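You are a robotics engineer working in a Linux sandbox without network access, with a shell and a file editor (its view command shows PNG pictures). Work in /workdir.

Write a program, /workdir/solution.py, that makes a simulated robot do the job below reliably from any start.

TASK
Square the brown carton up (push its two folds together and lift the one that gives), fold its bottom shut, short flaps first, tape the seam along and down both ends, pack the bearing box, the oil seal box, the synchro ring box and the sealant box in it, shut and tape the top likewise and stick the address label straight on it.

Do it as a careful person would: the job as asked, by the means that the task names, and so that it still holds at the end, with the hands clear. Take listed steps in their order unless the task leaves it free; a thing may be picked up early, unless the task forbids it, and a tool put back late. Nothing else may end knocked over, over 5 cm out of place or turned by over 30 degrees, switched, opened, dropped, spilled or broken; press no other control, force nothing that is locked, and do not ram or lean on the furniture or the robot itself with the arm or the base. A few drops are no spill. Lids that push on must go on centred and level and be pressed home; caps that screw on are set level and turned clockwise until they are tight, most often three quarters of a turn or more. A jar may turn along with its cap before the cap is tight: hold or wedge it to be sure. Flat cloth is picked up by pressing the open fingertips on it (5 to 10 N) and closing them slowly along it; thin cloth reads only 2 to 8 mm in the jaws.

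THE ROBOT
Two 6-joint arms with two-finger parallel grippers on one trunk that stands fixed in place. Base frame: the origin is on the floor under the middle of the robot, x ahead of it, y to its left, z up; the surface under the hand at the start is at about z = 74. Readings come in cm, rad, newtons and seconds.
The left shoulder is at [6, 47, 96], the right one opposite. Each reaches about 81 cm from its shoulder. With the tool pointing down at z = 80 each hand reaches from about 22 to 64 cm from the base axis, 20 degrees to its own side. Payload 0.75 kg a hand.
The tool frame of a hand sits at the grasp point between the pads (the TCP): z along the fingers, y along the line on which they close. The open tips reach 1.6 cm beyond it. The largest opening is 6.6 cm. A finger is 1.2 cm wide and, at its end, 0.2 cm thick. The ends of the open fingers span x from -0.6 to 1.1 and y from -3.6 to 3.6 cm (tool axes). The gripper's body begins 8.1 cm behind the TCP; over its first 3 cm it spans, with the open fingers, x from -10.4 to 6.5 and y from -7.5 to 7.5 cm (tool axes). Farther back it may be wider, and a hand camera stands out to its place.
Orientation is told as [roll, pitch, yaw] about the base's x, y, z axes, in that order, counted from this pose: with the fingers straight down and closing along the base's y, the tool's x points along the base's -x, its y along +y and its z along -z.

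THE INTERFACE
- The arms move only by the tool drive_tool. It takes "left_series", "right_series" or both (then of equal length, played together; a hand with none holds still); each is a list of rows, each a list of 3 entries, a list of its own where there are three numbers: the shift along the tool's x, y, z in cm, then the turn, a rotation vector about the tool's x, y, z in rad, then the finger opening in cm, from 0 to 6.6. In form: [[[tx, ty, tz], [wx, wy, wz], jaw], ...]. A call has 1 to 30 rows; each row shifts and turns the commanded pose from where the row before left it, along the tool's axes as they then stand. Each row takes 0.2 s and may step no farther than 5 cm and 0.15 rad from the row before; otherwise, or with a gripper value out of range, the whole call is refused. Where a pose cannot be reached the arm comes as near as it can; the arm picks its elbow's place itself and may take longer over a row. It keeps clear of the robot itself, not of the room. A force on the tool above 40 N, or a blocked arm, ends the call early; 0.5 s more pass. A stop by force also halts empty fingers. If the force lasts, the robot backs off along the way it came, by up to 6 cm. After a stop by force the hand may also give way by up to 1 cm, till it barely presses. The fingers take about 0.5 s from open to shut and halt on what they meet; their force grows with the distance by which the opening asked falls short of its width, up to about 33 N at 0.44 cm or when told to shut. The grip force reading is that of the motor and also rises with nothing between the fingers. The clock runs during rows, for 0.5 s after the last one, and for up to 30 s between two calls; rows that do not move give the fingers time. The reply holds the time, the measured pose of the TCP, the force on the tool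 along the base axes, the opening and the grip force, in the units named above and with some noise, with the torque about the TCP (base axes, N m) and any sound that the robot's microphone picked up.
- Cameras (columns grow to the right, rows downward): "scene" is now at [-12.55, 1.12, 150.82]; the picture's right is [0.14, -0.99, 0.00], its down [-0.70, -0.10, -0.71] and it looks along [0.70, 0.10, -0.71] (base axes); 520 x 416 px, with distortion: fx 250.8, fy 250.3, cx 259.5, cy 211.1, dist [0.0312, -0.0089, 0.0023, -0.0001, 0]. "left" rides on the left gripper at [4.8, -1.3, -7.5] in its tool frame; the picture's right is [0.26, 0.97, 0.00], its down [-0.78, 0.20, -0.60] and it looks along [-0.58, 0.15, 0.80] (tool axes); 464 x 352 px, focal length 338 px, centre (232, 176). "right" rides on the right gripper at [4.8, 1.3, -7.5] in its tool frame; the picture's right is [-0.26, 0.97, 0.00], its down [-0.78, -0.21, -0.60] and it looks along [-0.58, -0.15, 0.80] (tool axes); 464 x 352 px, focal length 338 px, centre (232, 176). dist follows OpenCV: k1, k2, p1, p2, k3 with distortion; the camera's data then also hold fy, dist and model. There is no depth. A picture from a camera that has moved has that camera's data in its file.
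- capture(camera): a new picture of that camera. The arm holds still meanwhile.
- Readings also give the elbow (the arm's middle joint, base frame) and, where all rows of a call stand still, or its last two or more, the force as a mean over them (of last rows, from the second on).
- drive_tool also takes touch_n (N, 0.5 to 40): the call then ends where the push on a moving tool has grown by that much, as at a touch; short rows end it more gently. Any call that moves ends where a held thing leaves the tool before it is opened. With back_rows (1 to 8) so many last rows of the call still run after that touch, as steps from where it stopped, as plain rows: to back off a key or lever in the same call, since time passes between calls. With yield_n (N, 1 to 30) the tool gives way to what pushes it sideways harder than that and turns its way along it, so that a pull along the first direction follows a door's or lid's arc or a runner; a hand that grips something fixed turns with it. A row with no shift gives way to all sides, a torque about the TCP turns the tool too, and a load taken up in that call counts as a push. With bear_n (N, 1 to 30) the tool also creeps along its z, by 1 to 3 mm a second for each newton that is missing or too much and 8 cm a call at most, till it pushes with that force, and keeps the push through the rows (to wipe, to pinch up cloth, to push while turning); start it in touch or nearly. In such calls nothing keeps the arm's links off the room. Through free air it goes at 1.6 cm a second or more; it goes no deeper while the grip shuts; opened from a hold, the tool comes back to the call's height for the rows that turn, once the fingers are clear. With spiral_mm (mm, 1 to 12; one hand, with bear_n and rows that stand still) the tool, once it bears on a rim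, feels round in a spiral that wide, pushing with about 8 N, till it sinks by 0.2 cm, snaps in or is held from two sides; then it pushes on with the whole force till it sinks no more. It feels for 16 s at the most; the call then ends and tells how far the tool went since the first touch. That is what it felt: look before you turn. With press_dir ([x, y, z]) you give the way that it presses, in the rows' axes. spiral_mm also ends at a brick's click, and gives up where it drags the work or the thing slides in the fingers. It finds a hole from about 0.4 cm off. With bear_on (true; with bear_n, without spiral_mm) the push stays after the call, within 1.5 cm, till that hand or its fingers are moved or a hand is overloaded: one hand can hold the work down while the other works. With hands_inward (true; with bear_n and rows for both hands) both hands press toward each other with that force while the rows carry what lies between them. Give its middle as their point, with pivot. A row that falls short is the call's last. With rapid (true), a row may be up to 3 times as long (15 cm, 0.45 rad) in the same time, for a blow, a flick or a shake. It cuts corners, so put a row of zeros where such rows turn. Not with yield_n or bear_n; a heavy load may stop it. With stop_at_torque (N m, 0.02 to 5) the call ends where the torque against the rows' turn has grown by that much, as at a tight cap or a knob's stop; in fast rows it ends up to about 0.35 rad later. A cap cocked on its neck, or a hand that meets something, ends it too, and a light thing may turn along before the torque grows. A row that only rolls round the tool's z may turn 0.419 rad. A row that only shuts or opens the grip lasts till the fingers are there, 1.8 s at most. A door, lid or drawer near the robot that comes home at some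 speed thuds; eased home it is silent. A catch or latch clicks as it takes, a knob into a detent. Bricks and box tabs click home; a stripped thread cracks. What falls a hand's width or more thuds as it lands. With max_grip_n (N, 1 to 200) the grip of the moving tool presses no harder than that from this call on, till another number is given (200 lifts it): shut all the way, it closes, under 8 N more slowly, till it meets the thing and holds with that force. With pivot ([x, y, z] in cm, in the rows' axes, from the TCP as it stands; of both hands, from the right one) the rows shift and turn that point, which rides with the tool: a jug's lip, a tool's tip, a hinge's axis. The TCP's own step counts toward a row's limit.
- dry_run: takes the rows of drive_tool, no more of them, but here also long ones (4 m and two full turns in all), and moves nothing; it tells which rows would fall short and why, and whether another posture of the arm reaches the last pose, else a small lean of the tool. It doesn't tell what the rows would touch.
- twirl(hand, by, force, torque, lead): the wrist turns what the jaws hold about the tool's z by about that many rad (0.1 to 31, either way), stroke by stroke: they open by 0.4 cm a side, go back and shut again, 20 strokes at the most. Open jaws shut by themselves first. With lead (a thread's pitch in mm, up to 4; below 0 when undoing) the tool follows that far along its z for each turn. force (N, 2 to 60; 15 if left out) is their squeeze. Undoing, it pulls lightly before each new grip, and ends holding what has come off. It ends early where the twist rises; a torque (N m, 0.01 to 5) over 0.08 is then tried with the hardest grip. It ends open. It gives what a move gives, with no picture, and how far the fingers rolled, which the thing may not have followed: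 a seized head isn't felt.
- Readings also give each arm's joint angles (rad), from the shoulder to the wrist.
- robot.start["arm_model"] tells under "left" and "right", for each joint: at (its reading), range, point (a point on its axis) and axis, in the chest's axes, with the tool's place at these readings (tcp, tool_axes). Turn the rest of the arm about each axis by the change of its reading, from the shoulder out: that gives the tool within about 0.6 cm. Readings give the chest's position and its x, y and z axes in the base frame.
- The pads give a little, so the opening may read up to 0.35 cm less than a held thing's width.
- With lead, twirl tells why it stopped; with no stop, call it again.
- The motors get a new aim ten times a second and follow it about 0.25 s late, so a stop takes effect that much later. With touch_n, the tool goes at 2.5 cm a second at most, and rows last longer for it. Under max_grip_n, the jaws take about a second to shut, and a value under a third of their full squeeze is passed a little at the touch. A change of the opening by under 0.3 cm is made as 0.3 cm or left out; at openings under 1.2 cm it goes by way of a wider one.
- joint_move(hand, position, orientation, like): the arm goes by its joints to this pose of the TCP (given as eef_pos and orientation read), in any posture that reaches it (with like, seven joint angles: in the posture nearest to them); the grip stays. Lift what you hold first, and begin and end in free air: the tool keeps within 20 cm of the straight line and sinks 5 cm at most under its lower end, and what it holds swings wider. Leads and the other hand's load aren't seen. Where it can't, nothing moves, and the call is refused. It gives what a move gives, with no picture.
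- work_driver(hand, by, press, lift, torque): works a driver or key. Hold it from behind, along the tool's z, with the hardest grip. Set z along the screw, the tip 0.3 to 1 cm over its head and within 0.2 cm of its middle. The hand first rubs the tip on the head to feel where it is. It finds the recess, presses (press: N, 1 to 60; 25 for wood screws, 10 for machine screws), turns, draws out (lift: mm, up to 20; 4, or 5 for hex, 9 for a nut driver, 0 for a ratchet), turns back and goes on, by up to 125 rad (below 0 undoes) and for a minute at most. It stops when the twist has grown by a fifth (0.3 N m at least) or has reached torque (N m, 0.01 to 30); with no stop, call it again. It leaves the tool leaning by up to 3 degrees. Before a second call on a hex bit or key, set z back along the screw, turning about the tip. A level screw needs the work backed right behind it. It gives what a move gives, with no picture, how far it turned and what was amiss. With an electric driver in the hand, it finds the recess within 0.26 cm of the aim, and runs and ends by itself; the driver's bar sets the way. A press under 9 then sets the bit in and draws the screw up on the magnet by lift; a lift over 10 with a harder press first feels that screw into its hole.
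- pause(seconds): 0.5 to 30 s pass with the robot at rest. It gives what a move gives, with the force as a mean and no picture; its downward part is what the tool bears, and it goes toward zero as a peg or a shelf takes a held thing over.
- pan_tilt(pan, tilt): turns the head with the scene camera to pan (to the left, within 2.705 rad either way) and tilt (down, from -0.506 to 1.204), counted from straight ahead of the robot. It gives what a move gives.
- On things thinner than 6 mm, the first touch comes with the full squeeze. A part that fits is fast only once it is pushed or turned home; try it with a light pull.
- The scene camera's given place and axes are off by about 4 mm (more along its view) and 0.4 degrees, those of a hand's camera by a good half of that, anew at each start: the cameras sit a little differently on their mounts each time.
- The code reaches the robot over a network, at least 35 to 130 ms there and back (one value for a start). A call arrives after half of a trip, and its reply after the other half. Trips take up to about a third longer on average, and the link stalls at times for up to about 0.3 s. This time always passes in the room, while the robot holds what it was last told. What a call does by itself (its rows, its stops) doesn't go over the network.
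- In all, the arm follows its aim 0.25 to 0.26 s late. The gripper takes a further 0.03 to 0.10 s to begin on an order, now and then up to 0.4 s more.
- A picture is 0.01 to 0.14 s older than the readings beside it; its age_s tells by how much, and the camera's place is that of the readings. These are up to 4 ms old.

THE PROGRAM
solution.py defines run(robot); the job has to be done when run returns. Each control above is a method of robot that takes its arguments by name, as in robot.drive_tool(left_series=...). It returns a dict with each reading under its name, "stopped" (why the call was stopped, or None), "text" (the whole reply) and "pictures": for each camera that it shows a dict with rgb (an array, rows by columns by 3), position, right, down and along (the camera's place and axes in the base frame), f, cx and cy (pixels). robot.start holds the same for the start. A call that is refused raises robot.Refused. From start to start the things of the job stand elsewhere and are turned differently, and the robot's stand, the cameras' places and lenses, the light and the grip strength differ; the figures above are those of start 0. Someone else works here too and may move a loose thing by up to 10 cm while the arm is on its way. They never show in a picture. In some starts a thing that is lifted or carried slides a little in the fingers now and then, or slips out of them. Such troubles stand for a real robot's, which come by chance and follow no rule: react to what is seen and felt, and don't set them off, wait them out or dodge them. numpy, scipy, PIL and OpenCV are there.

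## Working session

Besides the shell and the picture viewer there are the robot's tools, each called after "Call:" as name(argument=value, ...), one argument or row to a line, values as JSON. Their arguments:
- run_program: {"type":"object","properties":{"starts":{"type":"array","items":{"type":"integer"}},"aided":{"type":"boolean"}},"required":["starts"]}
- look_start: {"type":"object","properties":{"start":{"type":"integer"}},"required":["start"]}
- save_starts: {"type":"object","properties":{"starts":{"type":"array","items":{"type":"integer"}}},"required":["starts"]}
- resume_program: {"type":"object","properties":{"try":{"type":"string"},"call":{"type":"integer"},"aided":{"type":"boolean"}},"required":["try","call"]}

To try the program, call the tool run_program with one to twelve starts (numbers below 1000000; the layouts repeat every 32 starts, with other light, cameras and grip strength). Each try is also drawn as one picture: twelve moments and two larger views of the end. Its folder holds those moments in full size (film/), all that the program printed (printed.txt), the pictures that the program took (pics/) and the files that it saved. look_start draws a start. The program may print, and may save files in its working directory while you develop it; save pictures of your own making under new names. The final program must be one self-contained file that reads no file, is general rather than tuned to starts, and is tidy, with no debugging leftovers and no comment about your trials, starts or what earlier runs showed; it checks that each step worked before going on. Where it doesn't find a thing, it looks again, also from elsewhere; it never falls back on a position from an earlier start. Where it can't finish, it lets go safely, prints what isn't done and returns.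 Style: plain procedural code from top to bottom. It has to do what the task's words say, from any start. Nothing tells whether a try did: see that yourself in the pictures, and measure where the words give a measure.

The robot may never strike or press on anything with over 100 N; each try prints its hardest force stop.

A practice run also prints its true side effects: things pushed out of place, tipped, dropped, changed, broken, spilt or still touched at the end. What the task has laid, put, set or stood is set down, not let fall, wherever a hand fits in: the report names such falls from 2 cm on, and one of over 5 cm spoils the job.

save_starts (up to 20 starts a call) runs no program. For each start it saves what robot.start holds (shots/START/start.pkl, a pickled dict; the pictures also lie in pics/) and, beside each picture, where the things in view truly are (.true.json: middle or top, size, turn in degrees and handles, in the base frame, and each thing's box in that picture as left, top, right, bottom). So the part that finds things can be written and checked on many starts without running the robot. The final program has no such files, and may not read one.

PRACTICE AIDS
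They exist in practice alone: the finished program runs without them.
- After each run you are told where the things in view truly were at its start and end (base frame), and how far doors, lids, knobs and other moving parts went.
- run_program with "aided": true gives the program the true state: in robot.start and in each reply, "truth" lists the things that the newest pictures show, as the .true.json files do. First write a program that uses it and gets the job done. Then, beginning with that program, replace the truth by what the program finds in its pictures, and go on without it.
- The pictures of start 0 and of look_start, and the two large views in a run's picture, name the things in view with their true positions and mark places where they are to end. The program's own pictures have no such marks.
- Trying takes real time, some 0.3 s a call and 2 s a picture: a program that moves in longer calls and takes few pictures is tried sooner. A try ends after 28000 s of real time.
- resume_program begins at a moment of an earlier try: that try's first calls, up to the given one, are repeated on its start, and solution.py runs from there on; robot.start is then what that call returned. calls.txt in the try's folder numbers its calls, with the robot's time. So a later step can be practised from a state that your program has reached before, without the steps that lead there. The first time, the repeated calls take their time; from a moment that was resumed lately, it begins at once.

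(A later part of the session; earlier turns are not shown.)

```bash
cd /workdir; cat src/c_open.py src/h_job.py
```

```text
# ---------------------------------------------------------------- the work place

NEIGHBOURS = ('board', 'feeder', 'gun', 'handle')
WORK_Y, WORK_YAW = -11.0, 0.06
BOARD_SHIFT = 3.9


def free_place(packing=False):
    """Where the carton stands clear of its neighbours, with room for the tape gun behind it: as near as may be to
    where both hands reach it well or, for packing, farther to the right."""
    wanted = 1.5 * free_place()[1] - 4.5 if packing else WORK_Y
    places = np.array([(np.interp(y, (-16, WORK_Y), (39, 41.2)), y, TABLE)
                       for y in wanted + vec(*sorted(np.arange(-20, 20, 0.5), key=abs))])
    rim = np.array([(x, y, 0) for x in np.arange(-12, 13, 2) for y in (-8, 0, 8)] + [(17.5, y, 0) for y in (-2, 2.5)])
    room = plan_distance(places[:, None] + rim, *NEIGHBOURS).min(1)
    return places[np.minimum(room, 2.0).argmax()]


def slide_board(shift):
    """Slide the board with the left fingertips, set on it between the boxes."""
    middle = level(state['obstacles']['board'][0]) + (TABLE + BOARD[2]) * UP
    spots = middle + np.array([(x, y, 0) for x in np.arange(-4, 4.1, 0.5) for y in np.arange(-3, 8.1, 0.5)])
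    spot = spots[(np.minimum(plan_distance(spots, *BOXES), 3.0) - 0.3 * np.abs(spots - middle) @ (1, 0.1, 0)).argmax()]
    p, R = tip_at(spot, tilted(unit(level(spot - SHOULDER['left'])), 0.1))
    travel('left', (p + 8 * UP, R, 0.0))
    p = p + feel_table('left', (p, R), (5.0, 3.0, 1.5)) * UP
    press_down('left', 2.2)
    start = level(measured('left')[0]) + p[2] * UP
    steer('left', [(start + share * shift, R) for share in (0.4, 0.7, 0.9, 1, 1)], 4, [UP])
    #D rep('board slid from %s' % start, 'left')
    restart('left', measured('left'))
    move(left=shifted('left', 9 * UP))
    park('left')
    see_board()


def make_way():
    """Where the board takes up the work place, slide it aside a little, by less than would put it out of place."""
    middle, axes, _ = state['obstacles']['board']
    if middle[1] - np.abs(axes[1, :2]) @ BOARD[:2] / 2 < WORK_Y + 6:
        for _ in range(3):
            shift = middle + vec(0, BOARD_SHIFT, 0) - state['obstacles']['board'][0]
            if shift[1] > 1.2 or np.linalg.norm(state['obstacles']['board'][0] - middle) > BOARD_SHIFT + 0.5:
                slide_board(shift)
        #D print('work place', free_place())


# ---------------------------------------------------------------- squaring the carton up
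# The tube lies on a long wall. A is the fold at its left end, u points from A along that wall, and the
# short walls stand at the wall angle; the other fold, C, is the upper right corner.

HOOK = 5.0


def tube_pose(aside=0.0):
    """A point of fold A, so far aside from its middle; also u and the wall angle."""
    carton = state['carton']
    u, angle = heading(carton['yaw']), np.radians(carton['walls'])
    return carton['place'] - (LENGTH + WIDTH * np.cos(angle)) / 2 * u + aside * np.cross(UP, u), u, angle


def tube_corner(A, u, angle):
    return A + (LENGTH + WIDTH * np.cos(angle)) * u + (CARD + WIDTH * np.sin(angle)) * UP


def expect_tube(shift, degrees):
    A, u, _ = tube_pose()
    expect_carton(place=level(A + tube_corner(A, u, np.radians(degrees))) / 2 + shift * u + TABLE * UP, walls=degrees)


def backstop(point, u, tilt=0.33):
    """The left hand, shut, with the front edge of its tips over a point; it leans aside where its reach needs that."""
    poses = [tip_at(point - 0.6 * u, turn(u, lean) @ tilted(u, tilt + lean / 5), 0.0) for lean in np.arange(0, 0.5, 0.05)]
    return next((pose for pose in poses if slack('left', *pose[:2]) > 0.05), poses[-1])


def hook(point, u, tilt=0.3, finger=1):
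    """The right hand, open along the tube, with its outer (1) or inner (-1) fingertip at a point."""
    R = frame(-UP * np.cos(tilt) - u * np.sin(tilt), -u)
    return tip_at(point + finger * HOOK / 2 * R[:, 1], R, HOOK)


def best_room():
    """The shift of the flat carton, and the line to push along, that leave both hands most room at the folds.
    The right arm pushes hard enough only close to its shoulder."""
    A, u, _ = tube_pose()
    v, span = np.cross(UP, u), LENGTH + WIDTH
    shifts = np.array([(x, y, 0) for x in np.arange(-14, 12.1, 0.5) for y in np.arange(-14, 14.1, 0.5)])
    rim = shifts[:, None] + [A + a * span * u + b * 12.6 * v for a in np.linspace(0, 1, 9) for b in np.linspace(-1, 1, 7)]
    from_shoulder = lambda hand, points: np.linalg.norm(level(points - SHOULDER[hand]), axis=1)
    ways = []
    for aside in (0.0, -3.5, 3.5):
        fold = A + shifts + aside * v
        room = np.min([plan_distance(rim, *NEIGHBOURS).min(1) + 0.5, rim[..., 0].min(1) - 18.5, 70 - rim[..., 0].max(1),
                       rim[..., 0].mean(1) - 35, 59.5 - from_shoulder('left', fold - 7 * u - 4 * v),
                       0.4 * (47 - from_shoulder('right', fold + span * u)),
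                       plan_distance(fold - 2 * u, *NEIGHBOURS), plan_distance(fold + (span + 5) * u, 'gun', 'handle')], 0)
        merit = np.minimum(room, 2.0) - 0.03 * np.linalg.norm(shifts, axis=1) - 0.5 * shifts.any(1) - 0.03 * abs(aside)
        ways.append((merit.max(), aside, merit.argmax()))
    #D print('room', [(round(w[0], 1), w[1], shifts[w[2]][:2]) for w in ways])
    return shifts[max(ways)[2]], max(ways)[1]


def make_room():
    """Slide the flat carton, with the right fingertips on it, to where it is best opened; returns the line to push along."""
    for _ in range(3):
        shift, aside = best_room()
        if np.linalg.norm(shift) < 1.1:
            break
        A, u, _ = tube_pose()
        p, R = tip_at(A + 18.5 * u + 1.2 * UP, frame(-UP, -u))
        p, R = max(((p, turn(UP, angle) @ R) for angle in (0, np.pi / 2, -np.pi / 2)), key=lambda pose: slack('right', *pose))
        travel('right', (p + 6 * UP, R, HOOK))
        p = p + feel_table('right', (p, R)) * UP
        move(4, right=(p + shift * (1 + 1.2 / np.linalg.norm(shift)) - 0.8 * UP, R))
        #D brief('dragged by %s' % shift, 'right'); rep('', 'right')
        restart('right', measured('right'))
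        move(right=shifted('right', 8 * UP))
        expect_carton(place=state['carton']['place'] + shift)
        see_carton(HANDS)
    return aside


def hook_tip():
    return tip('right') - HOOK / 2 * measured('right')[1][:, 1]


def squeeze(C, u, height):
    """Push the folds together, with the edge of each fingertip as high as its crease, and lift the right fold.
    Tells whether the walls have parted, which brings the folds closer."""
    up = height + 0.3
    for _ in range(6):
        move(5, right=[hook(C + out * u + up * UP, u) for out in (2.2, -0.9)])
        miss = (hook_tip() - C)[2] - height
        #D print('   touch', ((hook_tip() - C) @ u).round(2), ((hook_tip() - C)[2]).round(2))
        if abs(miss) < 0.09:
            break
        up -= 0.85 * miss
    spans, backing = [], tip('left')
    for lift, push in ((0.0, 3.5), (1.0, 5.0), (2.5, 5.0), (4.5, 5.0), (7.8, 4.5)):
        pose = hook(C + ((hook_tip() - C) @ u - push) * u + (up + lift) * UP, u)
        if move(3, right=pose):
            move(3, right=pose)
        spans.append(np.linalg.norm(hook_tip() - tip('left')))
        #D brief('  lift %.1f span %.2f left %.1f' % (lift, spans[-1], (backing - tip('left')) @ u))
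        if spans[0] < LENGTH + WIDTH - 2 or spans[0] - spans[-1] > 1 + 0.3 * lift or (backing - tip('left')) @ u > 3.5:
            return False
    return spans[-2] - spans[-1] > 0.35


def pry(A, u, aside):
    """Squeeze the flat carton at one height after another, till it opens."""
    table = TABLE + feel_table('right', hook(level(tube_corner(*tube_pose(aside))) + TABLE * UP + 1.5 * u, u))
    for tries, (height, tilt) in enumerate(((0.85, 0.33), (0.75, 0.4), (0.97, 0.33), (0.8, 0.26), (0.65, 0.48))):
        move(6, left=backstop(A - 0.35 * UP, u, tilt))
        press_down('left', 0.5 + 0.3 * min(tries, 2))
        if tries:
            see_carton()
        C = level(tube_corner(*tube_pose(aside))) + table * UP
        if squeeze(C, u, height):
            return
        move(6, right=[hook(C - 2.5 * u + 1.6 * UP, u), hook(C + 2 * u + 2.0 * UP, u)])
    raise Again('the folds do not part')


def raise_tube(A, u, degrees):
    """Swing the walls on past upright, the left hand backing fold A and shoving the tube clear of the board."""
    shove = max(s for s in np.arange(0, 13.0) if s == 0 or slack('left', *backstop(A + (s + 2.4) * u, u, 0.5)[:2]) > 0.03)
    #D print('shove', shove)
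    for least, push, share in ((42, 3, 0), (55, 1.5, 0), (58, 1, 0.5), (64, 0.5, 1), (77, 0.5, 1), (90, 0.5, 1), (102, 0.5, 1)):
        angle, fold = np.radians(max(least, degrees)), A + shove * share * u
        high = least > 50
        on_wall = fold + 2.5 * high * (np.cos(angle) * u + np.sin(angle) * UP) + 0.6 * u
        poses = dict(left=backstop(on_wall, u, np.interp(least, (42, 55, 77), (0.33, 0.55, 0.85))),
                     right=hook(tube_corner(level(fold) + TABLE * UP, u, angle) - push * u - 0.6 * UP, u))
        if move(6, **poses):
            move(4, **poses)
        correct('right', [u], 0.5)
        correct('left', [] if high else [UP], 0.5)
        #D brief('raise %.0f' % least, *HANDS)
    expect_tube((tip('left') - tube_pose()[0]) @ u + 1.2, 105)
    see_carton(walls=(2, 135))
    need(state['carton']['walls'] > 90, 'the carton does not rise')


def crease_tube(aside):
    """Press the tube over to its stop, so that it springs back square."""
    A, u, angle = tube_pose(aside)
    on_top = lambda a, depth, tilt=-0.12: hook(tube_corner(A, u, a) - (HOOK + 0.3) * u + (CARD - depth) * UP, u, tilt, -1)
    move(4, right=on_top(angle + 0.1, 0.8, 0.15))
    #D brief('pressed', *HANDS)
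    withdraw('left', *(up * UP - back * u for up, back in ((3.5, 4), (15, 16), (24, 24))))
    move(6, right=[on_top(a, 0.8) for a in np.linspace(angle + 0.1, np.radians(130), 4)[1:]])
    for degrees in (133, 136, 139, 142):
        height = tip('right')[2]
        stopped = move(6, right=on_top(np.radians(degrees), 0.8))
        #D brief('over %d' % degrees, 'right')
        if stopped or height - tip('right')[2] < 0.2 and degrees > 133:
            break
    move(6, right=[on_top(a, d) for a, d in zip(np.radians([130, 120, 110, 100, 92]), (0.6, 0.5, 0.3, 0, -0.5))])
    move(8, right=shifted('right', 7 * UP))
    #D brief('free')
    expect_tube(3.0, 86)


def square_up():
    see_carton(HANDS, walls=(2, 110))
    flat = state['carton']['walls'] < 12
    aside = make_room() if flat else 0.0
    A, u, angle = tube_pose(aside)
    C = tube_corner(A, u, angle)
    travel('left', backstop(A - 0.9 * u + 6 * UP, u))
    travel('right', hook(C + 1.5 * u + 5 * UP, u))
    confirm_carton()
    A = A - 0.6 * u + feel_table('left', backstop(A - 0.9 * u, u)) * UP
    if flat:
        pry(A, u, aside)
    else:
        steer('right', [hook(C + 1.5 * u - depth * UP, u) for depth in (0.0, 0.8)])
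    raise_tube(A + (tip('left') - A) @ u * u + 0.6 * u, u, np.degrees(angle))
    crease_tube(aside)
    see_carton(HANDS, walls=(2, 110))
    need(state['carton']['walls'] > 70, 'the carton springs back')


# ---------------------------------------------------------------- the job

def let_go(hand):
    """Set down what a hand holds, and lift the hand."""
    restart(hand, measured(hand))
    if state['jaw'][hand] == 0 and gap(hand) > 0.2:
        for _ in range(30):
            height = measured(hand)[0][2]
            if move(6, **{hand: shifted(hand, -1.2 * UP)}) or measured(hand)[0][2] - state['goal'][hand][0][2] > 1.0 \
                    and height - measured(hand)[0][2] < 0.3:
                break
        set_jaw(hand, OPEN)
        restart(hand, measured(hand))
    p, R = measured(hand)
    lift = max((z for z in range(2, 12, 2) if slack(hand, p + z * UP, R, joints(hand)[4] < 0) > 0 and p[2] + z < 112), default=0)
    move(8, **{hand: (p + lift * UP, R)})


def persist(step, *arguments, hands=HANDS):
    """Do a step, beginning it anew with free hands where it hasn't worked."""
    for tries_left in (3, 2, 1, 0):
        try:
            return step(*arguments)
        except Again as trouble:
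            if not tries_left:
                raise
            print('Once more, as', trouble)
            for hand in hands:
                let_go(hand)
            for hand in hands:
                park(hand)


def turn_over():
    persist(tip_on_end)
    persist(set_upright)


def run(robot):
    steps = [('finding the things', survey),
             ('making way for the carton', make_way),
             ('squaring the carton up', square_up),
             ('standing it bottom up', stand_up),
             ('shutting and taping its bottom', shut_and_tape),
             ('turning it over', turn_over),
             ('opening its top', ready_for_packing),
             *(('packing the ' + name, pack, name) for name in BOXES),
             ('shutting and taping its top', shut_and_tape),
             ('putting the label on', put_label_on),
             ('pressing the label down', press_label)]
    begin(robot)
    for done, (what, *step) in enumerate(steps):
        #D if done < FIRST: continue
        #D if done > LAST: return print('ENDED EARLY as asked')
        try:
            #D mark('%d %s' % (done, what))
            persist(*step)
        except (Failed, robot.Refused) as trouble:
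            for hand in HANDS:
                let_go(hand)
            print('Stopped, as %s. Not done: %s.' % (trouble, ', '.join(step[0] for step in steps[done:])))
            return
    print('The job is done.')
```

```bash
cd /workdir; cat src/d_flaps.py
```

```text
# ---------------------------------------------------------------- standing the carton up and turning it over
# A standing carton is given by its middle and by f, the level direction of its length, away from the robot.

SQUARE = (72, 108)
HOLDING = (-4, 2.1)


def pinch_flap(pose, approach, opening=5.0):
    """Come up to a flap's edge with the right hand and take hold of it."""
    p, R = pose
    travel('right', (p + approach, R, opening))
    confirm_carton()
    steer('right', [(p + 0.7 * approach, R), pose])
    set_jaw('right', 0)
    #D rep('pinch', 'right')


def lower_carton():
    """Let the carton, which hangs in the right hand about 1.5 cm over the table, down till it stands, and let go."""
    correct('right')
    p, R = state['goal']['right']
    feel_table('right', (p - 1.5 * UP, R), (0.8,))
    #D brief('down', 'right')
    set_jaw('right', 4.0)
    move(right=shifted('right', 7 * UP))


def standing_up(skew):
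    """Poses that come up to the lying tube's upper bottom flap, so far askew, and stand the tube at the work place."""
    A, u, angle = tube_pose()
    v, reach, place = np.cross(UP, u), HEIGHT / 2 + FLAP, free_place()
    axes = lambda share: tilted(v, 1.3 * (1 - share), -np.pi / 2) @ turn((0, 1, 0), skew)
    grip = (WIDTH * np.sin(angle) + 1.5 * CARD) * UP + WIDTH * np.cos(angle) * u - (2 * reach - 1.9) * v
    edge, turning = A + LENGTH / 2 * u + reach * v, place - vec(1, 7, 0)
    route = [(edge + grip - 6.5 * axes(0)[:, 2], axes(0))]
    for share in np.linspace(0, 1, 7):
        pivot = edge + share * (turning - (WIDTH / 2 + CARD) * v - edge) + 1.5 * min(1, 2 * share) * UP
        route.append((pivot + turn(-u, share * np.pi / 2) @ grip, axes(share)))
    p, R = route[-1]
    for share in np.linspace(0, 1, 7)[1:]:
        Q = turn(UP, min(1, 1.2 * share) * (WORK_YAW - np.pi / 2 - bearing(v)))
        route.append((turning + share ** 4 * (place - turning) + Q @ (p - turning), Q @ R))
    return route


def stand_up():
    """Take the square tube by its upper bottom flap and stand it on its top flaps at the work place."""
    park('left')
    see_carton(HANDS, walls=(60, 110))
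    lying = state['carton']
    skew = max((0, -0.2, 0.2, -0.4, 0.4, -0.6), key=lambda skew: min(comfort('right', standing_up(skew)), 0.15) - 0.05 * abs(skew))
    route = standing_up(skew)
    #D print('skew', skew, comfort('right', route).round(2))
    pinch_flap(route[1], route[0][0] - route[1][0])
    move(10, right=route[2:])
    lower_carton()
    expect_carton(attitude=STANDING, place=free_place(), yaw=WORK_YAW, walls=90)
    park('right')
    confirm_attitude(lying)
    see_carton(HANDS, walls=SQUARE)


def clamping(hand, middle, f, out, ahead, up, roll):
    """An open hand, level, with its fingertips so far out from a long wall of the standing carton."""
    toward = -SIDE[hand] * np.cross(UP, f)
    R = frame(toward, np.cross(UP, toward)) @ turn(UP, -SIDE[hand] * np.radians(roll)) @ turn((0, 1, 0), 0.07)
    return tip_at(middle + (1.3 + up) * UP + (ahead - 3.3) * f - (WIDTH / 2 + CARD + out) * toward, R, OPEN)


def tip_on_end():
    """Lift the carton between both hands and set it on its far end, with the open top toward the robot."""
    def both(speed, *place):
        move(speed, **{hand: clamping(hand, middle, f, *place) for hand in HANDS})
        for hand in HANDS:
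            correct(hand, [np.cross(UP, f)], 0.7)
        #D brief(str(place), *HANDS)

    see_carton(HANDS)
    (middle, f), standing = carton_pose(), state['carton']
    ahead = np.clip(49.5 - middle[0], 5, 10)
    for hand in HANDS:
        travel(hand, clamping(hand, middle, f, 4, 0, 6, 0))
    confirm_carton()
    both(10, 3, 0, 0, 0)
    both(10, 0.3, 0, 0, 0)
    state['trim']['left'][:3] -= 1.5 * f
    state['trim']['right'][:3] -= 0.7 * f
    both(5, -3, 0, 0, 0)
    for place in ((0, 4, 0), (0, 8, 0), (ahead / 2, 8, 45), (ahead, 6, 90)):
        both(8, -3, *place)
    for up in (2, -0.3, -1.0):
        both(5, -3, ahead, up, 90)
    for hand in HANDS:
        state['trim'][hand] *= 0.5
    both(5, 0, ahead, 0, 90)
    both(8, 4, ahead, 1.5, 90)
    both(12, 4, ahead, 16, 90)
    expect_carton(attitude=ON_END, place=state['carton']['place'] + (ahead - 4) * f, lower=90, **dict.fromkeys(FLAP_NAMES, 0))
    confirm_attitude(standing)
    see_carton(HANDS)


def set_upright():
    """Take the carton, which stands on its end, by its right flap and roll it on to its bottom."""
    see_carton(HANDS)
    (middle, f), on_end = carton_pose(), state['carton']
    n, place = np.cross(UP, f), np.maximum(free_place(packing=True), (0, -24, 0))
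    R = tilted(f, 1.22)
    grip = middle - (HEIGHT / 2 + FLAP - 1.9) * f - (WIDTH + CARD) / 2 * n
    pinch_flap((grip, R), -7 * R[:, 2])
    edge = level(middle) + (HEIGHT / 2 + CARD) * f + TABLE * UP
    route = []
    for share in np.linspace(0, 1, 7)[1:]:
        Q = turn(UP, -share * bearing(f)) @ turn(n, share * np.pi / 2)
        pivot = edge + share * (place - (LENGTH / 2 + CARD) * heading(0) - edge) + 1.5 * min(1, 3 * share) * UP
        route.append((pivot + Q @ (grip - edge), Q @ R))
    move(10, right=route)
    lower_carton()
    expect_carton(attitude=STANDING, place=place, yaw=0.0)
    confirm_attitude(on_end)
    see_carton(HANDS)


def slide_carton(place):
    """Take the open carton by its right flap and slide it to a place."""
    middle, f = carton_pose()
    R, fold = tilted(f, 0.0), np.radians(state['carton']['right'])
    upright = -(WIDTH + CARD) / 2 * np.cross(UP, f) + (HEIGHT / 2 + FLAP - 3.0) * UP
    pinch_flap((middle + upright + 5 * np.sin(fold) * np.cross(UP, f), R), 8 * UP, OPEN)
    Q = turn(UP, WORK_YAW - bearing(f))
    steer('right', [(level(place) + middle[2] * UP + Q @ upright + 5 * np.sin(fold / 2) * np.cross(UP, f), Q @ R)] * 2, 6)
    set_jaw('right', 5.0)
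    move(right=shifted('right', 8 * UP))
    expect_carton(place=place, yaw=WORK_YAW)


def shove_carton(way, distance):
    """Push the shut carton by a wall, with the two open fingertips of the right hand."""
    middle, f = carton_pose()
    wall = middle - (abs(way @ f) * (LENGTH - WIDTH) / 2 + WIDTH / 2 + CARD + 0.6) * way
    R = max((tilted(way, tilt, roll) for tilt in (0.3, 0.2, 0.12, 0.05) for roll in (0, np.pi)),
            key=lambda R: min(slack('right', *tip_at(wall - 3 * way + HEIGHT * UP, R)), 0.1))
    at = lambda along, up: tip_at(wall + along * way + up * UP, R, OPEN)
    travel('right', at(-3, HEIGHT))
    confirm_carton()
    steer('right', [at(-3, 6), at(-2.5, 0)] + [at(along, 0) for along in np.linspace(0, distance, 4)])
    move(right=[at(distance - 3, 0), at(distance - 3, HEIGHT)])
    expect_carton(place=state['carton']['place'] + distance * way)
    park('right')
    see_carton()


# ---------------------------------------------------------------- folding the flaps

def on_long_flap(hand, middle, f, degrees, press, along, lead=2.3, radius=FLAP):
    """Shut fingers lying over a long flap's edge (or, with no lead, on its face) at a fold angle. Far out,
    the left ones lie askew for reach."""
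    out, angle = SIDE[hand] * np.cross(UP, f), np.radians(degrees)
    R = tilted(-out, 1.1) @ turn((1, 0, 0), -0.2 * (hand == 'left' and along > 0))
    edge = (middle + along * f + (WIDTH / 2 - radius * np.sin(angle) + CARD * np.cos(angle)) * out
            + (HEIGHT / 2 + radius * np.cos(angle) + CARD * np.sin(angle) - press) * UP)
    return tip_at(edge + lead * (R[:, 2] - 0.3 * R[:, 0]) - 0.6 * R[:, 0], R, 0.0)


def crease_short_flap(name):
    """Push a short flap far in, so that it springs back only part of the way. The left hand pins the left wall,
    and the push begins near that wall, as it would shear the carton farther out."""
    middle, f = carton_pose()
    end, n = 1 if name == 'far' else -1, np.cross(UP, f)
    pin = lambda press: on_long_flap('left', middle, f, state['carton']['left'], press, -6.5 * end)
    hinge = middle + end * (LENGTH / 2) * f + (HEIGHT / 2 - CARD) * UP

    def at(inward, up):
        tilt = np.interp(up, (6, 8), (0.45, 0.62)) if name == 'far' else np.interp(up, (-2, 3, 9, 12), (0.28, 0.42, 0.42, 0.2))
        aside = np.interp(up, (-0.5, 3.6), (0.5, 4.3))
        return tip_at(hinge - end * inward * f + aside * n + up * UP, tilted(end * f, tilt, end * np.pi / 2), 0.0)

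    travel('left', pin(-4.5))
    travel('right', at(-2.6, 10.2))
    confirm_carton()
    steer('left', [pin(-2.5), pin(-1.2)])
    state['trim']['left'][:3] += 0.6 * n
    steer('left', [pin(1.8), pin(1.8)], 5, [UP])
    steer('right', [at(-2.6, 9.3), at(-2.6, 8.3)], 12)
    #D brief('out', *HANDS)
    for inward, up in ((-2.4, 6.6), (0, 6.2), (1.8, 5.2), (3.2, 3.9), (4.2, 2.5), (4.7, 1), (4.6, -0.7), (4.2, -2.2), (4.1, -2.6)):
        steer('right', [at(inward, up)])
        #D if up in (5.2, 2.5): brief('in', 'right')
        if tip('right')[2] > hinge[2] + up + 2.0:
            break
    #D brief('deep', *HANDS)
    deep = tip('right')[2] < hinge[2] - 0.5
    state['trim']['right'][2] = 0
    move(right=[shifted('right', (4 - up) * UP), at(5.5, 12)] if deep else shifted('right', (11 - up) * UP))
    move(left=pin(-4.5))
    need(deep, 'the %s short flap does not go in' % name)
    expect_carton(**{name: 60})


def tuck_short_flaps():
    """Hold both short flaps down with the open right hand while the left folds its long flap over them."""
    middle, f = carton_pose()
    start = state['carton']['left']
    top = middle + HEIGHT / 2 * UP
    holding = lambda up, far: tip_at(top + far * f - 1.6 * np.cross(UP, f) + up * UP - 3.45 * R[:, 1], R, OPEN)
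    for askew in np.arange(0.1, 0.41, 0.03):
        R = tilted(heading(bearing(f) + askew), 0.62, np.pi / 2)
        if 0 < joints_for('right', *holding(-1.5, 5.2)[:2])[5] < 3.0:
            break
    left = lambda degrees, press: on_long_flap('left', middle, f, degrees, press, 6.5)
    travel('left', left(start, -4.5))
    travel('right', holding(12, 5.7))
    confirm_carton()
    steer('left', [left(start, -2.5), left(start, -1.2)])
    state['trim']['left'][:3] += 0.6 * np.cross(UP, f)
    steer('left', [left(start, 1.8), left(min(start, -2), 1.8)], 5, [UP])
    steer('right', [holding(8, 5.8), holding(5.5, 5.8)])
    steer('right', [holding(1.5, 5.4), holding(-0.3, 5.2)], 5)
    bear_down('right', holding(-0.5, 5.2))
    #D brief('hold', *HANDS)
    move(5, left=[left(a, 2) for a in np.linspace(start, 50, 5)[1:]])
    #D brief('left', *HANDS)
    move(8, right=holding(16, 5))
    move(5, left=[pose for pose in (left(a, 2) for a in (65, 73, 80, 85, 90)) if slack('left', *pose[:2]) > 0.02] or left(55, 2))
    #D brief('down', *HANDS)
    move(8, left=[left(70, 0), left(55, -2), left(45, -5)])
    expect_carton(left=42, far=87, near=84)


def close_long_flaps():
    """Fold the right long flap while the left hand steadies the carton by the other, just clear of its way. Then
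    fold the left one, whose finger ends holding both."""
    middle, f = carton_pose()
    start, ajar = state['carton']['right'], np.clip(state['carton']['left'], 30, 46)
    steadying = lambda degrees, press: on_long_flap('left', middle, f, degrees, press, HOLDING[0], 1.0)
    left = lambda degrees, press: on_long_flap('left', middle, f, degrees, press, *HOLDING)
    right = lambda degrees, press, *face: on_long_flap('right', middle, f, degrees, press, 4, *face)
    travel('left', steadying(ajar, -4.5))
    travel('right', right(start, -5))
    confirm_carton()
    steer('left', [steadying(ajar, -3), steadying(ajar, -2)])
    steer('right', [right(start, -3), right(start, -1.5)])
    move(5, left=[steadying(ajar, 0), steadying(ajar + 4, 0.9)], right=[right(start, 0), right(start, 1.5)])
    #D brief('steady', *HANDS)
    move(5, right=[right(a, 2, 2.0) for a in np.linspace(start, 90, 7)[1:]])
    #D brief('right', *HANDS)
    move(8, right=[right(70, 0, 2.0), right(55, -2, 2.0), right(50, -4.5), right(47, -4, 0, 5.7)])
    move(5, right=[right(a, press, 0, 5.7) for a, press in ((47, 0.5), (60, 1.2), (75, 1.5), (90, 1.5))])
    #D brief('face', *HANDS)
    steer('left', [steadying(ajar, -2.5), left(ajar, -2)])
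    move(5, left=[left(a, press) for a, press in ((ajar, 1), (50, 2), (60, 2), (75, 2.5), (90, 4))])
    #D brief('both', *HANDS)
    move(8, right=right(90, -8, 0, 5))
    press_down('left')
    #D brief('held', 'left')
    expect_carton(left=88, right=88, far=90, near=90)


def see_flaps(**short_flaps):
    park('right')
    if state['carton']['left'] < 60:
        short_flaps['far'] = (-15, 90)
    see_carton(HANDS, walls=SQUARE, left=(-40, 90), right=(-40, 90), **short_flaps)
    return state['carton']


def off_work_place():
    carton = state['carton']
    return np.linalg.norm(carton['place'] - free_place()) > 2.5 or abs(carton['yaw'] - WORK_YAW) > 0.11


def fold_flaps():
    """Shut the upper flaps, the short ones first; the left hand stays on the long ones."""
    see_flaps()
    for _ in range(2):
        if off_work_place() and state['carton']['right'] < 25:
            slide_carton(free_place())
            see_flaps()
    if state['carton']['left'] < 25:
        for name in ('far', 'near'):
            if state['carton'][name] < 40:
                crease_short_flap(name)
                need(see_flaps()[name] > 40, 'the %s short flap does not stay folded' % name)
        tuck_short_flaps()
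        carton = see_flaps(near=(55, 90))
        need(carton['left'] > 25 and min(carton['far'], carton['near']) > 70, 'the short flaps do not stay under the long one')
    close_long_flaps()
    see_carton(right=(30, 90))
    need(state['carton']['right'] > 70, 'the long flaps do not stay shut')
    expect_carton(right=88)
```

```bash
cd /workdir; cat src/e_tape.py src/f_pack.py
```

```text
# ---------------------------------------------------------------- taping
# state['hold'] tells how the right hand holds the gun, see grip_on_gun, and state['roller error'] how far
# the roller has been felt to lie ahead of where that puts it.

FLAT_HOLD = vec(18.4, -0.7, -0.7)


def with_gun(roller, G, *jaw):
    grip, axes = grip_on_gun(state['hold'])
    return (roller + G @ grip, G @ axes) + jaw


def gun_tipped(degrees, lift=0.0):
    """The hand's pose with the gun tipped up on its roller end by so much, and drawn in from its place meanwhile."""
    roller, G = state['gun']
    angle, share = np.radians(degrees), min(1.0, degrees / 48)
    H = turn(UP, -share * bearing(G[:, 0])) @ G @ turn((0, 1, 0), angle) @ turn((1, 0, 0), angle)
    roller = roller + share * vec(50 - roller[0], max(-0.5 * (45 + roller[1]), -47 - roller[1]), 0)
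    rest = 1.3 * np.sqrt(1 - H[2, 2] ** 2) - GUN_HALF_WIDTH + lift
    return with_gun(roller + rest * UP + GUN_HALF_WIDTH * H[:, 2], H)


def gun_over(along, up, lean=10, aside=0.0):
    """The hand's pose with the roller so far along and over the seam, and the gun leaning toward the robot."""
    (middle, f), angle = carton_pose(), np.radians(lean)
    x, y = f * np.sin(angle) - UP * np.cos(angle), f * np.cos(angle) + UP * np.sin(angle)
    roller = middle + along * f + (HEIGHT / 2 + CARD + up) * UP + aside * np.cross(UP, f) - state['roller error'] * y
    return with_gun(roller, np.stack([x, y, np.cross(x, y)], 1))


def carry_gun(poses, speed=8.0, pressing=()):
    for pose in poses:
        steer('right', [pose], speed, pressing)
        need(gap('right') > 1.5, 'the tape gun is not in the hand')


def watch_gun():
    """Follow the gun where it slides or swings between the pads."""
    seen = see_handle(state['hold'] + state['handle bias'])
    if seen is not None:
        state['hold'] = seen - state['handle bias']


def lay_gun_down():
    """Tip the gun, which is reared up over its place, back on to its side and let go."""
    steer('right', [gun_tipped(degrees, 0.3) for degrees in (48, 36, 24, 12, 0)])
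    set_jaw('right', 5.5)
    move(right=shifted('right', 12 * UP))
    #D print('gun back', true_of('red tape gun'))


def take_gun():
    """Grip the handle and rear the gun up on its roller, so that it doesn't swing down between the pads."""
    state.update({'hold': FLAT_HOLD, 'handle bias': np.zeros(3), 'roller error': 0.0})
    see_gun(['right'])
    travel('right', gun_tipped(0, 11) + (5.5,))
    before = state['gun']
    see_gun(['right'])
    need(np.linalg.norm(state['gun'][0] - before[0]) < 1.5, 'the tape gun has been moved')
    if np.linalg.norm(state['gun'][0] - state.setdefault('gun home', state['gun'])[0]) > 3.5:
        state['gun home'] = state['gun']
    if np.linalg.norm(state['goal']['right'][0] - gun_tipped(0, 11)[0]) > 3:
        travel('right', gun_tipped(0, 11))
    steer('right', [gun_tipped(0, lift) for lift in (6, 4, 1.5, 0)])
    set_jaw('right', 0)
    need(1.5 < gap('right') < 2.7, 'the hand has missed the tape gun')
    carry_gun([gun_tipped(degrees) for degrees in (12, 24, 36, 48)])
    watch_gun()
    if state['hold'][1] > 1.3 and state.setdefault('regrips', 0) < 2:
        state['regrips'] += 1
        state['hold'][2] = state['hold'][1]
        lay_gun_down()
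        raise Again('the tape gun has slid in the fingers')
    carry_gun([gun_tipped(58, 4), gun_over(9, 0, 10, -24), gun_over(14.5, -2, 10, -14)], 12)
    watch_gun()
    hold, share = see_held_gun(state['hold'])
    if share > 0.2:
        state.update({'hold': hold, 'handle bias': state['hold'] - hold})
    #D print('hold', hold, 'share %.2f' % share, 'bias', state['handle bias']); tape_st('hover')


def put_gun_back():
    state['gun'] = state['gun home']
    move(10, right=[gun_over(-12, 2, 30, -18), gun_over(2, 1, 20, -28), gun_tipped(48, 5)])
    correct('right')
    state['handle bias'] = vec(0, 0.5, 0.5)
    watch_gun()
    steer('right', [gun_tipped(48, 2)])
    state['hold'][2] = state['hold'][1]
    lay_gun_down()


def roll(*places, pressing=()):
    """Take the roller through places, as gun_over has them; tells whether tape was heard to come off the roll."""
    state['heard'] = ''
    carry_gun([gun_over(*place) for place in places], 5, pressing)
    #D DBG['tape'] = DBG.get('tape', '') + ' %.0f,%.0f%s%s' % (*places[-1][:2], '+' * ('rip' in state['heard']), 'SNAP' * ('snap' in state['heard']))
    return 'rip' in state['heard']


def twist():
    """How far the roller trails, as the gun twists between the pads and forces them apart."""
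    return np.clip(11 * (gap('right') - state['loose']), 0, 3.7)


def tape_wall(end, course):
    """Press the roller on the far (1) or near (-1) wall till the tape sticks, and roll it along a course of heights
    and leans. Returns how far along the carton the roller is aimed, and how far it seemed to be at the touch."""
    middle, f = carton_pose()
    push = lambda: twist() * (end > 0) + end * (measured('right')[0] - state['goal']['right'][0]) @ f
    for along in np.arange(12.2, 6.5, -0.6):
        if roll((end * along, *course[0]), pressing=[f]) or push() > (3.8 if end > 0 else 1.8):
            break
        stand_firm('left')
    touch = (held_gun(state['hold'])[0] - middle) @ f + twist()
    #D tape_st('wall')
    along -= 0.3
    for place in course[1:]:
        along -= 0.4 * (push() < (1.8 if end > 0 else 0.6))
        roll((end * along, *place), pressing=[f])
        stand_firm('left')
    #D tape_st('on')
    return end * along, touch


def tape_top(stops):
    """Roll along the seam with the gun's weight on the roller, and with more where no tape comes off."""
    for along in stops:
        if not roll((along, ROLLER_RADIUS, top_lean(along)), pressing=[UP]) and twist() < 1.5:
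            state['trim']['right'][2] = max(-2.0, state['trim']['right'][2] - 0.4)
        if along + twist() < -10.4:
            break
    #D tape_st('top')


def top_lean(along):
    return np.interp(along, (-10, 3, 9.5), (28, 21, 14))


def lay_tape():
    """Roll tape up the far wall, along the seam and down the near wall, while the left hand holds the carton.
    The roller leaves the carton at the edges, as the tape bridges a short way."""
    middle, f = carton_pose()
    n = np.cross(UP, f)
    roll((14.3, -4, 9, -6), (14, -4.6, 8), (13.4, -4.6, 7), (12.8, -4.6, 7))
    state['loose'] = gap('right')
    #D tape_st('beside')
    along, touch = tape_wall(1, [(up, 7) for up in (-4.6, -3.4, -2.2, -1.0)])
    roll((along + 0.7, 0.1, 7), pressing=[f])
    state['roller error'] = np.clip(LENGTH / 2 + ROLLER_RADIUS + 0.15 - touch, -1.5, 1.5)
    #D print('roller error %.1f' % state['roller error'])
    roll((12.2, 1.0, 8), pressing=[f])
    roll((11.5, 2.6, 10), (9.6, 2.4, 13))
    #D tape_st('over')
    state['trim']['right'][2] = 0
    tape_top((9.3, 7.6, 5.5, 3.3, 1))
    beside = lambda up: tip_at(middle - 3 * f + 5.8 * n + (HEIGHT / 2 + CARD + up) * UP, tilted(-n, 1.2))
    move(6, left=[shifted('left', 8 * UP), beside(7)])
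    state['trim']['left'][:3] = 0
    steer('left', [beside(3), beside(1.5)], 5)
    steer('left', [beside(0)], 5, [UP])
    press_down('left', 2.8)
    stand_firm('left')
    tape_top((-1.3, -3.7, -6.1, -8.4, -10.2, -11.2, -12.2, -13.2, -14.0))
    state['trim']['right'][2] += 1.0
    roll((-11.3, 2.2, 28), pressing=[UP])
    state['trim']['right'][2] = 1.5
    lean = next((lean for lean in (68, 65, 62, 59) if slack('right', *gun_over(-12, -2, lean)) > 0.06), 56)
    roll((-13.5, 2, 40), (-14, 0.5, 52), (-14, -0.5, lean))
    sag = twist() * 1.3
    roll((-13.6, sag - 2, lean), (-12.9, sag - 2, lean))
    #D tape_st('lean %d' % lean)
    along, _ = tape_wall(-1, [(sag - down, min(lean, most)) for down, most in ((2, 68), (3, 66), (4, 63), (4.8, 58))])
    state['heard'] = ''
    for lean in (49, 40, 31, 23):
        if 'snap' not in state['heard']:
            roll((along + 0.3, -4.6, lean), pressing=[f])
    roll((-15, -4.5, 30), (-16.5, -4, 32, -4), (-16.5, -2, 35, -12))
    #D tape_st('away')


def tape_on(picture, points, across):
    """For points on the carton, whether they are more orange than the card on either side."""
    middle, left, right = (sample(picture['chroma'], project(picture, points + side * across)).sum(1) for side in (0, 5, -5))
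    return middle - np.minimum(left, right) > 0.2


def seam_taped(picture):
    """The share of the seam that tape covers."""
    middle, f = carton_pose()
    n, seam = np.cross(UP, f), middle + (HEIGHT / 2 + CARD) * UP + np.linspace(-10.4, 10.4, 27)[:, None] * f
    return min(tape_on(picture, seam + side * n, n).mean() for side in (-0.6, 0.6))


def check_tape():
    """See that the tape covers the seam and reaches down both ends."""
    picture = look()
    carton = find_carton(picture, {})
    need(carton, 'the flaps have come open')
    note_carton(carton)
    middle, f = carton_pose()
    n, top = np.cross(UP, f), middle + (HEIGHT / 2 + CARD) * UP
    tail = lambda end: top + end * (LENGTH / 2 + CARD) * f - np.linspace(0.8, 3.0, 6)[:, None] * UP
    share = lambda end: max(tape_on(picture, tail(end) + side * n, n).mean() for side in (-1.2, 0, 1.2))
    #D print('tape seam %.2f near %.2f' % (seam_taped(picture), share(-1)))
    need(seam_taped(picture) > 0.9, 'the tape does not cover the seam')
    need(share(-1) > 0.8, 'the tape does not reach down the near end')
    travel('right', viewing('right', top + 19 * f - 14 * n + 5 * UP, tail(1)[-1]) + (OPEN,))
    picture = look('right')
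    #D print('far tail %.2f' % share(1)); mark()
    need(share(1) > 0.6, 'the tape does not reach down the far end')


def hold_taped_flaps():
    """Put the left hand back on flaps that some tape keeps shut already."""
    holding = lambda press: on_long_flap('left', *carton_pose(), 90, press, *HOLDING)
    travel('left', holding(-5))
    confirm_carton()
    steer('left', [holding(-2.5), holding(-0.5)], 5, [UP])
    press_down('left')


def shut_and_tape():
    for hand in HANDS * bool(state['carton']['right'] > 80):
        park(hand)
    if state['carton']['right'] > 80 and seam_taped(look()) > 0.25:
        hold_taped_flaps()
    else:
        fold_flaps()
    persist(take_gun, hands=['right'])
    lay_tape()
    put_gun_back()
    move(8, left=shifted('left', 10 * UP))
    for hand in HANDS:
        park(hand)
    check_tape()


# ---------------------------------------------------------------- packing

GRIP_DEPTH = 1.2
SPLAYED = {'left': (-45, 10), 'right': (-45, 10)}


def splay_long_flaps():
    """Bend both long flaps outward, so that a hand passes between them."""
    def both(degrees, press):
        return {hand: on_long_flap(hand, middle, f, degrees, press, -2, 2.0) for hand in HANDS}

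    see_carton(HANDS, **SPLAYED)
    middle, f = carton_pose()
    for hand in HANDS:
        travel(hand, both(0, -5)[hand])
    confirm_carton()
    for hand in HANDS:
        steer(hand, [both(0, press)[hand] for press in (-3, -1.5)])
    for degrees, press in ((0, 1.5), (-15, 1.5), (-30, 1.5), (-45, 1.5), (-45, -5)):
        move(6, **both(degrees, press))
    expect_carton(left=-15, right=-22)
    for hand in HANDS:
        park(hand)
    see_carton(HANDS, **SPLAYED)
    need(max(state['carton']['left'], state['carton']['right']) < -5, 'the long flaps do not stay apart')


def ready_for_packing():
    persist(splay_long_flaps)
    if state['carton']['place'][1] > free_place(packing=True)[1] + 3:
        persist(slide_carton, free_place(packing=True))
        park('right')
        see_carton(HANDS, **SPLAYED)


def gripping(top, yaw, tilt, off=0.0):
    """The pose that holds a box, given by the middle of its top; the box stands out by off on the camera's side."""
    return tip_at(top - off * heading(yaw) - GRIP_DEPTH * UP, tilted(heading(yaw), tilt, np.pi))


def ease(hand, pose):
    """How comfortably a hand gets down to a pose; below 0 it doesn't."""
    p, R = pose[:2]
    return min(slack(hand, p, R), slack(hand, p + 7 * UP, R), 0.1 * clearance(hand, joints_for(hand, p + 3 * UP, R))[0], 0.25)


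def grip_yaws(name, yaw):
    size = BOXES[name][1]
    return yaw + np.arange(0, 2 * np.pi, np.pi / 2 if size[0] == size[1] else np.pi)


def relay_spot():
    """A free place on the table that both hands reach."""
    spots = np.array([(x, y, TABLE) for x in np.arange(32, 46.0) for y in np.arange(-22, 14.0, 0.5)])
    room = [weight * (reach - np.linalg.norm(level(spots - SHOULDER[hand]), axis=1))
            for hand, weight, reach in (('right', 0.3, 57), ('left', 0.2, 66))]
    room += [plan_distance(spots, name) - margin for name, margin in (('board', 5), ('carton', 6))]
    return spots[np.min(room, 0).argmax()]


def need_box(hand, name):
    need(abs(gap(hand) + 0.2 - BOXES[name][1][1]) < 0.8, 'the %s is not in the hand' % name)


def pick(hand, name, top, yaw, tilt, off):
    """Take a box from above, by where the hand's own camera sees it."""
    above = lambda height: gripping(top + height * UP, yaw, tilt, off)
    travel(hand, above(7) + (OPEN,))
    steer(hand, [above(4.5), above(4)], 6)
    seen = see_box_closely(hand, name, top, yaw)
    #D print('pick', name, hand, 'top', top, 'close', seen and (seen[0] - top, np.degrees(seen[1] - yaw).round()), 'true', true_of(name)); mark()
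    need(seen is not None and np.linalg.norm(seen[0] - top) < 3, 'the %s has been moved' % name)
    top, yaw = level(seen[0]) + top[2] * UP, seen[1]
    steer(hand, [above(height) for height in (3.0, 2.5, 2.2, 2.0, 0.7, 0)], 6)
    #D rep('around', hand)
    set_jaw(hand, 0)
    #D print('gap', gap(hand), true_of(name))
    need_box(hand, name)
    move(**{hand: shifted(hand, 7 * UP)})
    need_box(hand, name)


def set_down(hand, name, pose, above):
    p, R = pose
    steer(hand, [(p + z * UP, R) for z in (above - 1, 3, 1.2, 0.3, -0.2)])
    #D rep('down', hand); print(true_of(name))
    held = gap(hand)
    set_jaw(hand, min(OPEN, BOXES[name][1][1] + 1.5))
    move(**{hand: (p + above * UP, R)})
    need(held > 2, 'the %s has slipped out' % name)


def relay(name, top, yaw):
    """Bring a box within the right hand's reach."""
    spot = relay_spot() + BOXES[name][1][2] * UP
    _, at_pick, at_spot, tilt = max(
        (min(ease('left', gripping(top, a, tilt)), ease('left', gripping(spot, b, tilt))) - 0.1 * abs(tilt), a, b, tilt)
        for tilt in (0, 0.15, -0.15, 0.3, -0.3, 0.45, -0.45) for a in grip_yaws(name, yaw) for b in np.arange(0, 6.2, np.pi / 4))
    #D print('relay', spot, round(_, 2), tilt)
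    pick('left', name, top, at_pick, tilt, 0.0)
    travel('left', gripping(spot + 7 * UP, at_spot, tilt))
    need_box('left', name)
    set_down('left', name, gripping(spot, at_spot, tilt), 7)
    park('left')


def in_carton(name):
    """Whether the right hand's camera, over the open carton, sees a box's colour on the carton's floor."""
    middle, f = carton_pose()
    if np.linalg.norm(level(measured('right')[0] - middle)) > 9:
        travel('right', viewing('right', middle + 27 * UP - 3 * f, middle) + (OPEN,))
    picture = look('right')
    floor = np.array([(x, y, -2.5) for x in np.arange(-10, 10.1, 0.5) for y in np.arange(-7, 7.1, 0.5)])
    seen = sample(coloured(picture, BOXES[name][0]), project(picture, middle + floor @ turn(UP, bearing(f)).T)).sum() / 4
    #D print('in carton', name, seen, true_of(name))
    return seen > 2.5


def pack(name):
    size, along, rest = BOXES[name][1:]
    off, lean = (1.2, 0.12) if abs(along) > 5 else (0.0, 0.0)
    if loose_box(look(), name) is None and in_carton(name):
        return
    for relayed in (False, True):
        top, yaw = see_box(name)
        comfort, at_pick, tilt = max((ease('right', gripping(top, a, t, off)) - 0.2 * abs(t - lean), a, t)
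                                     for t in lean + vec(0, -0.12, 0.12) for a in grip_yaws(name, yaw))
        #D print(name, top, 'right ease %.2f' % comfort)
        if comfort > 0.03 or relayed:
            break
        park('right')
        relay(name, top, yaw)
    pick('right', name, top, at_pick, tilt, off)
    above = 21 + GRIP_DEPTH + 1 - 2 * CARD - rest - size[2]
    for _ in range(2):
        see_carton()
        middle, f = carton_pose()
        place = level(middle) + along * f + (TABLE + 2 * CARD + rest + size[2]) * UP
        pose = gripping(place, bearing(f if along > 0 else -f), lean, off)
        if np.linalg.norm(measured('right')[0] - pose[0] - above * UP) > 3:
            travel('right', (pose[0] + above * UP, pose[1]))
    need_box('right', name)
    set_down('right', name, pose, above)
    need(in_carton(name), 'the %s is not in the carton' % name)
```

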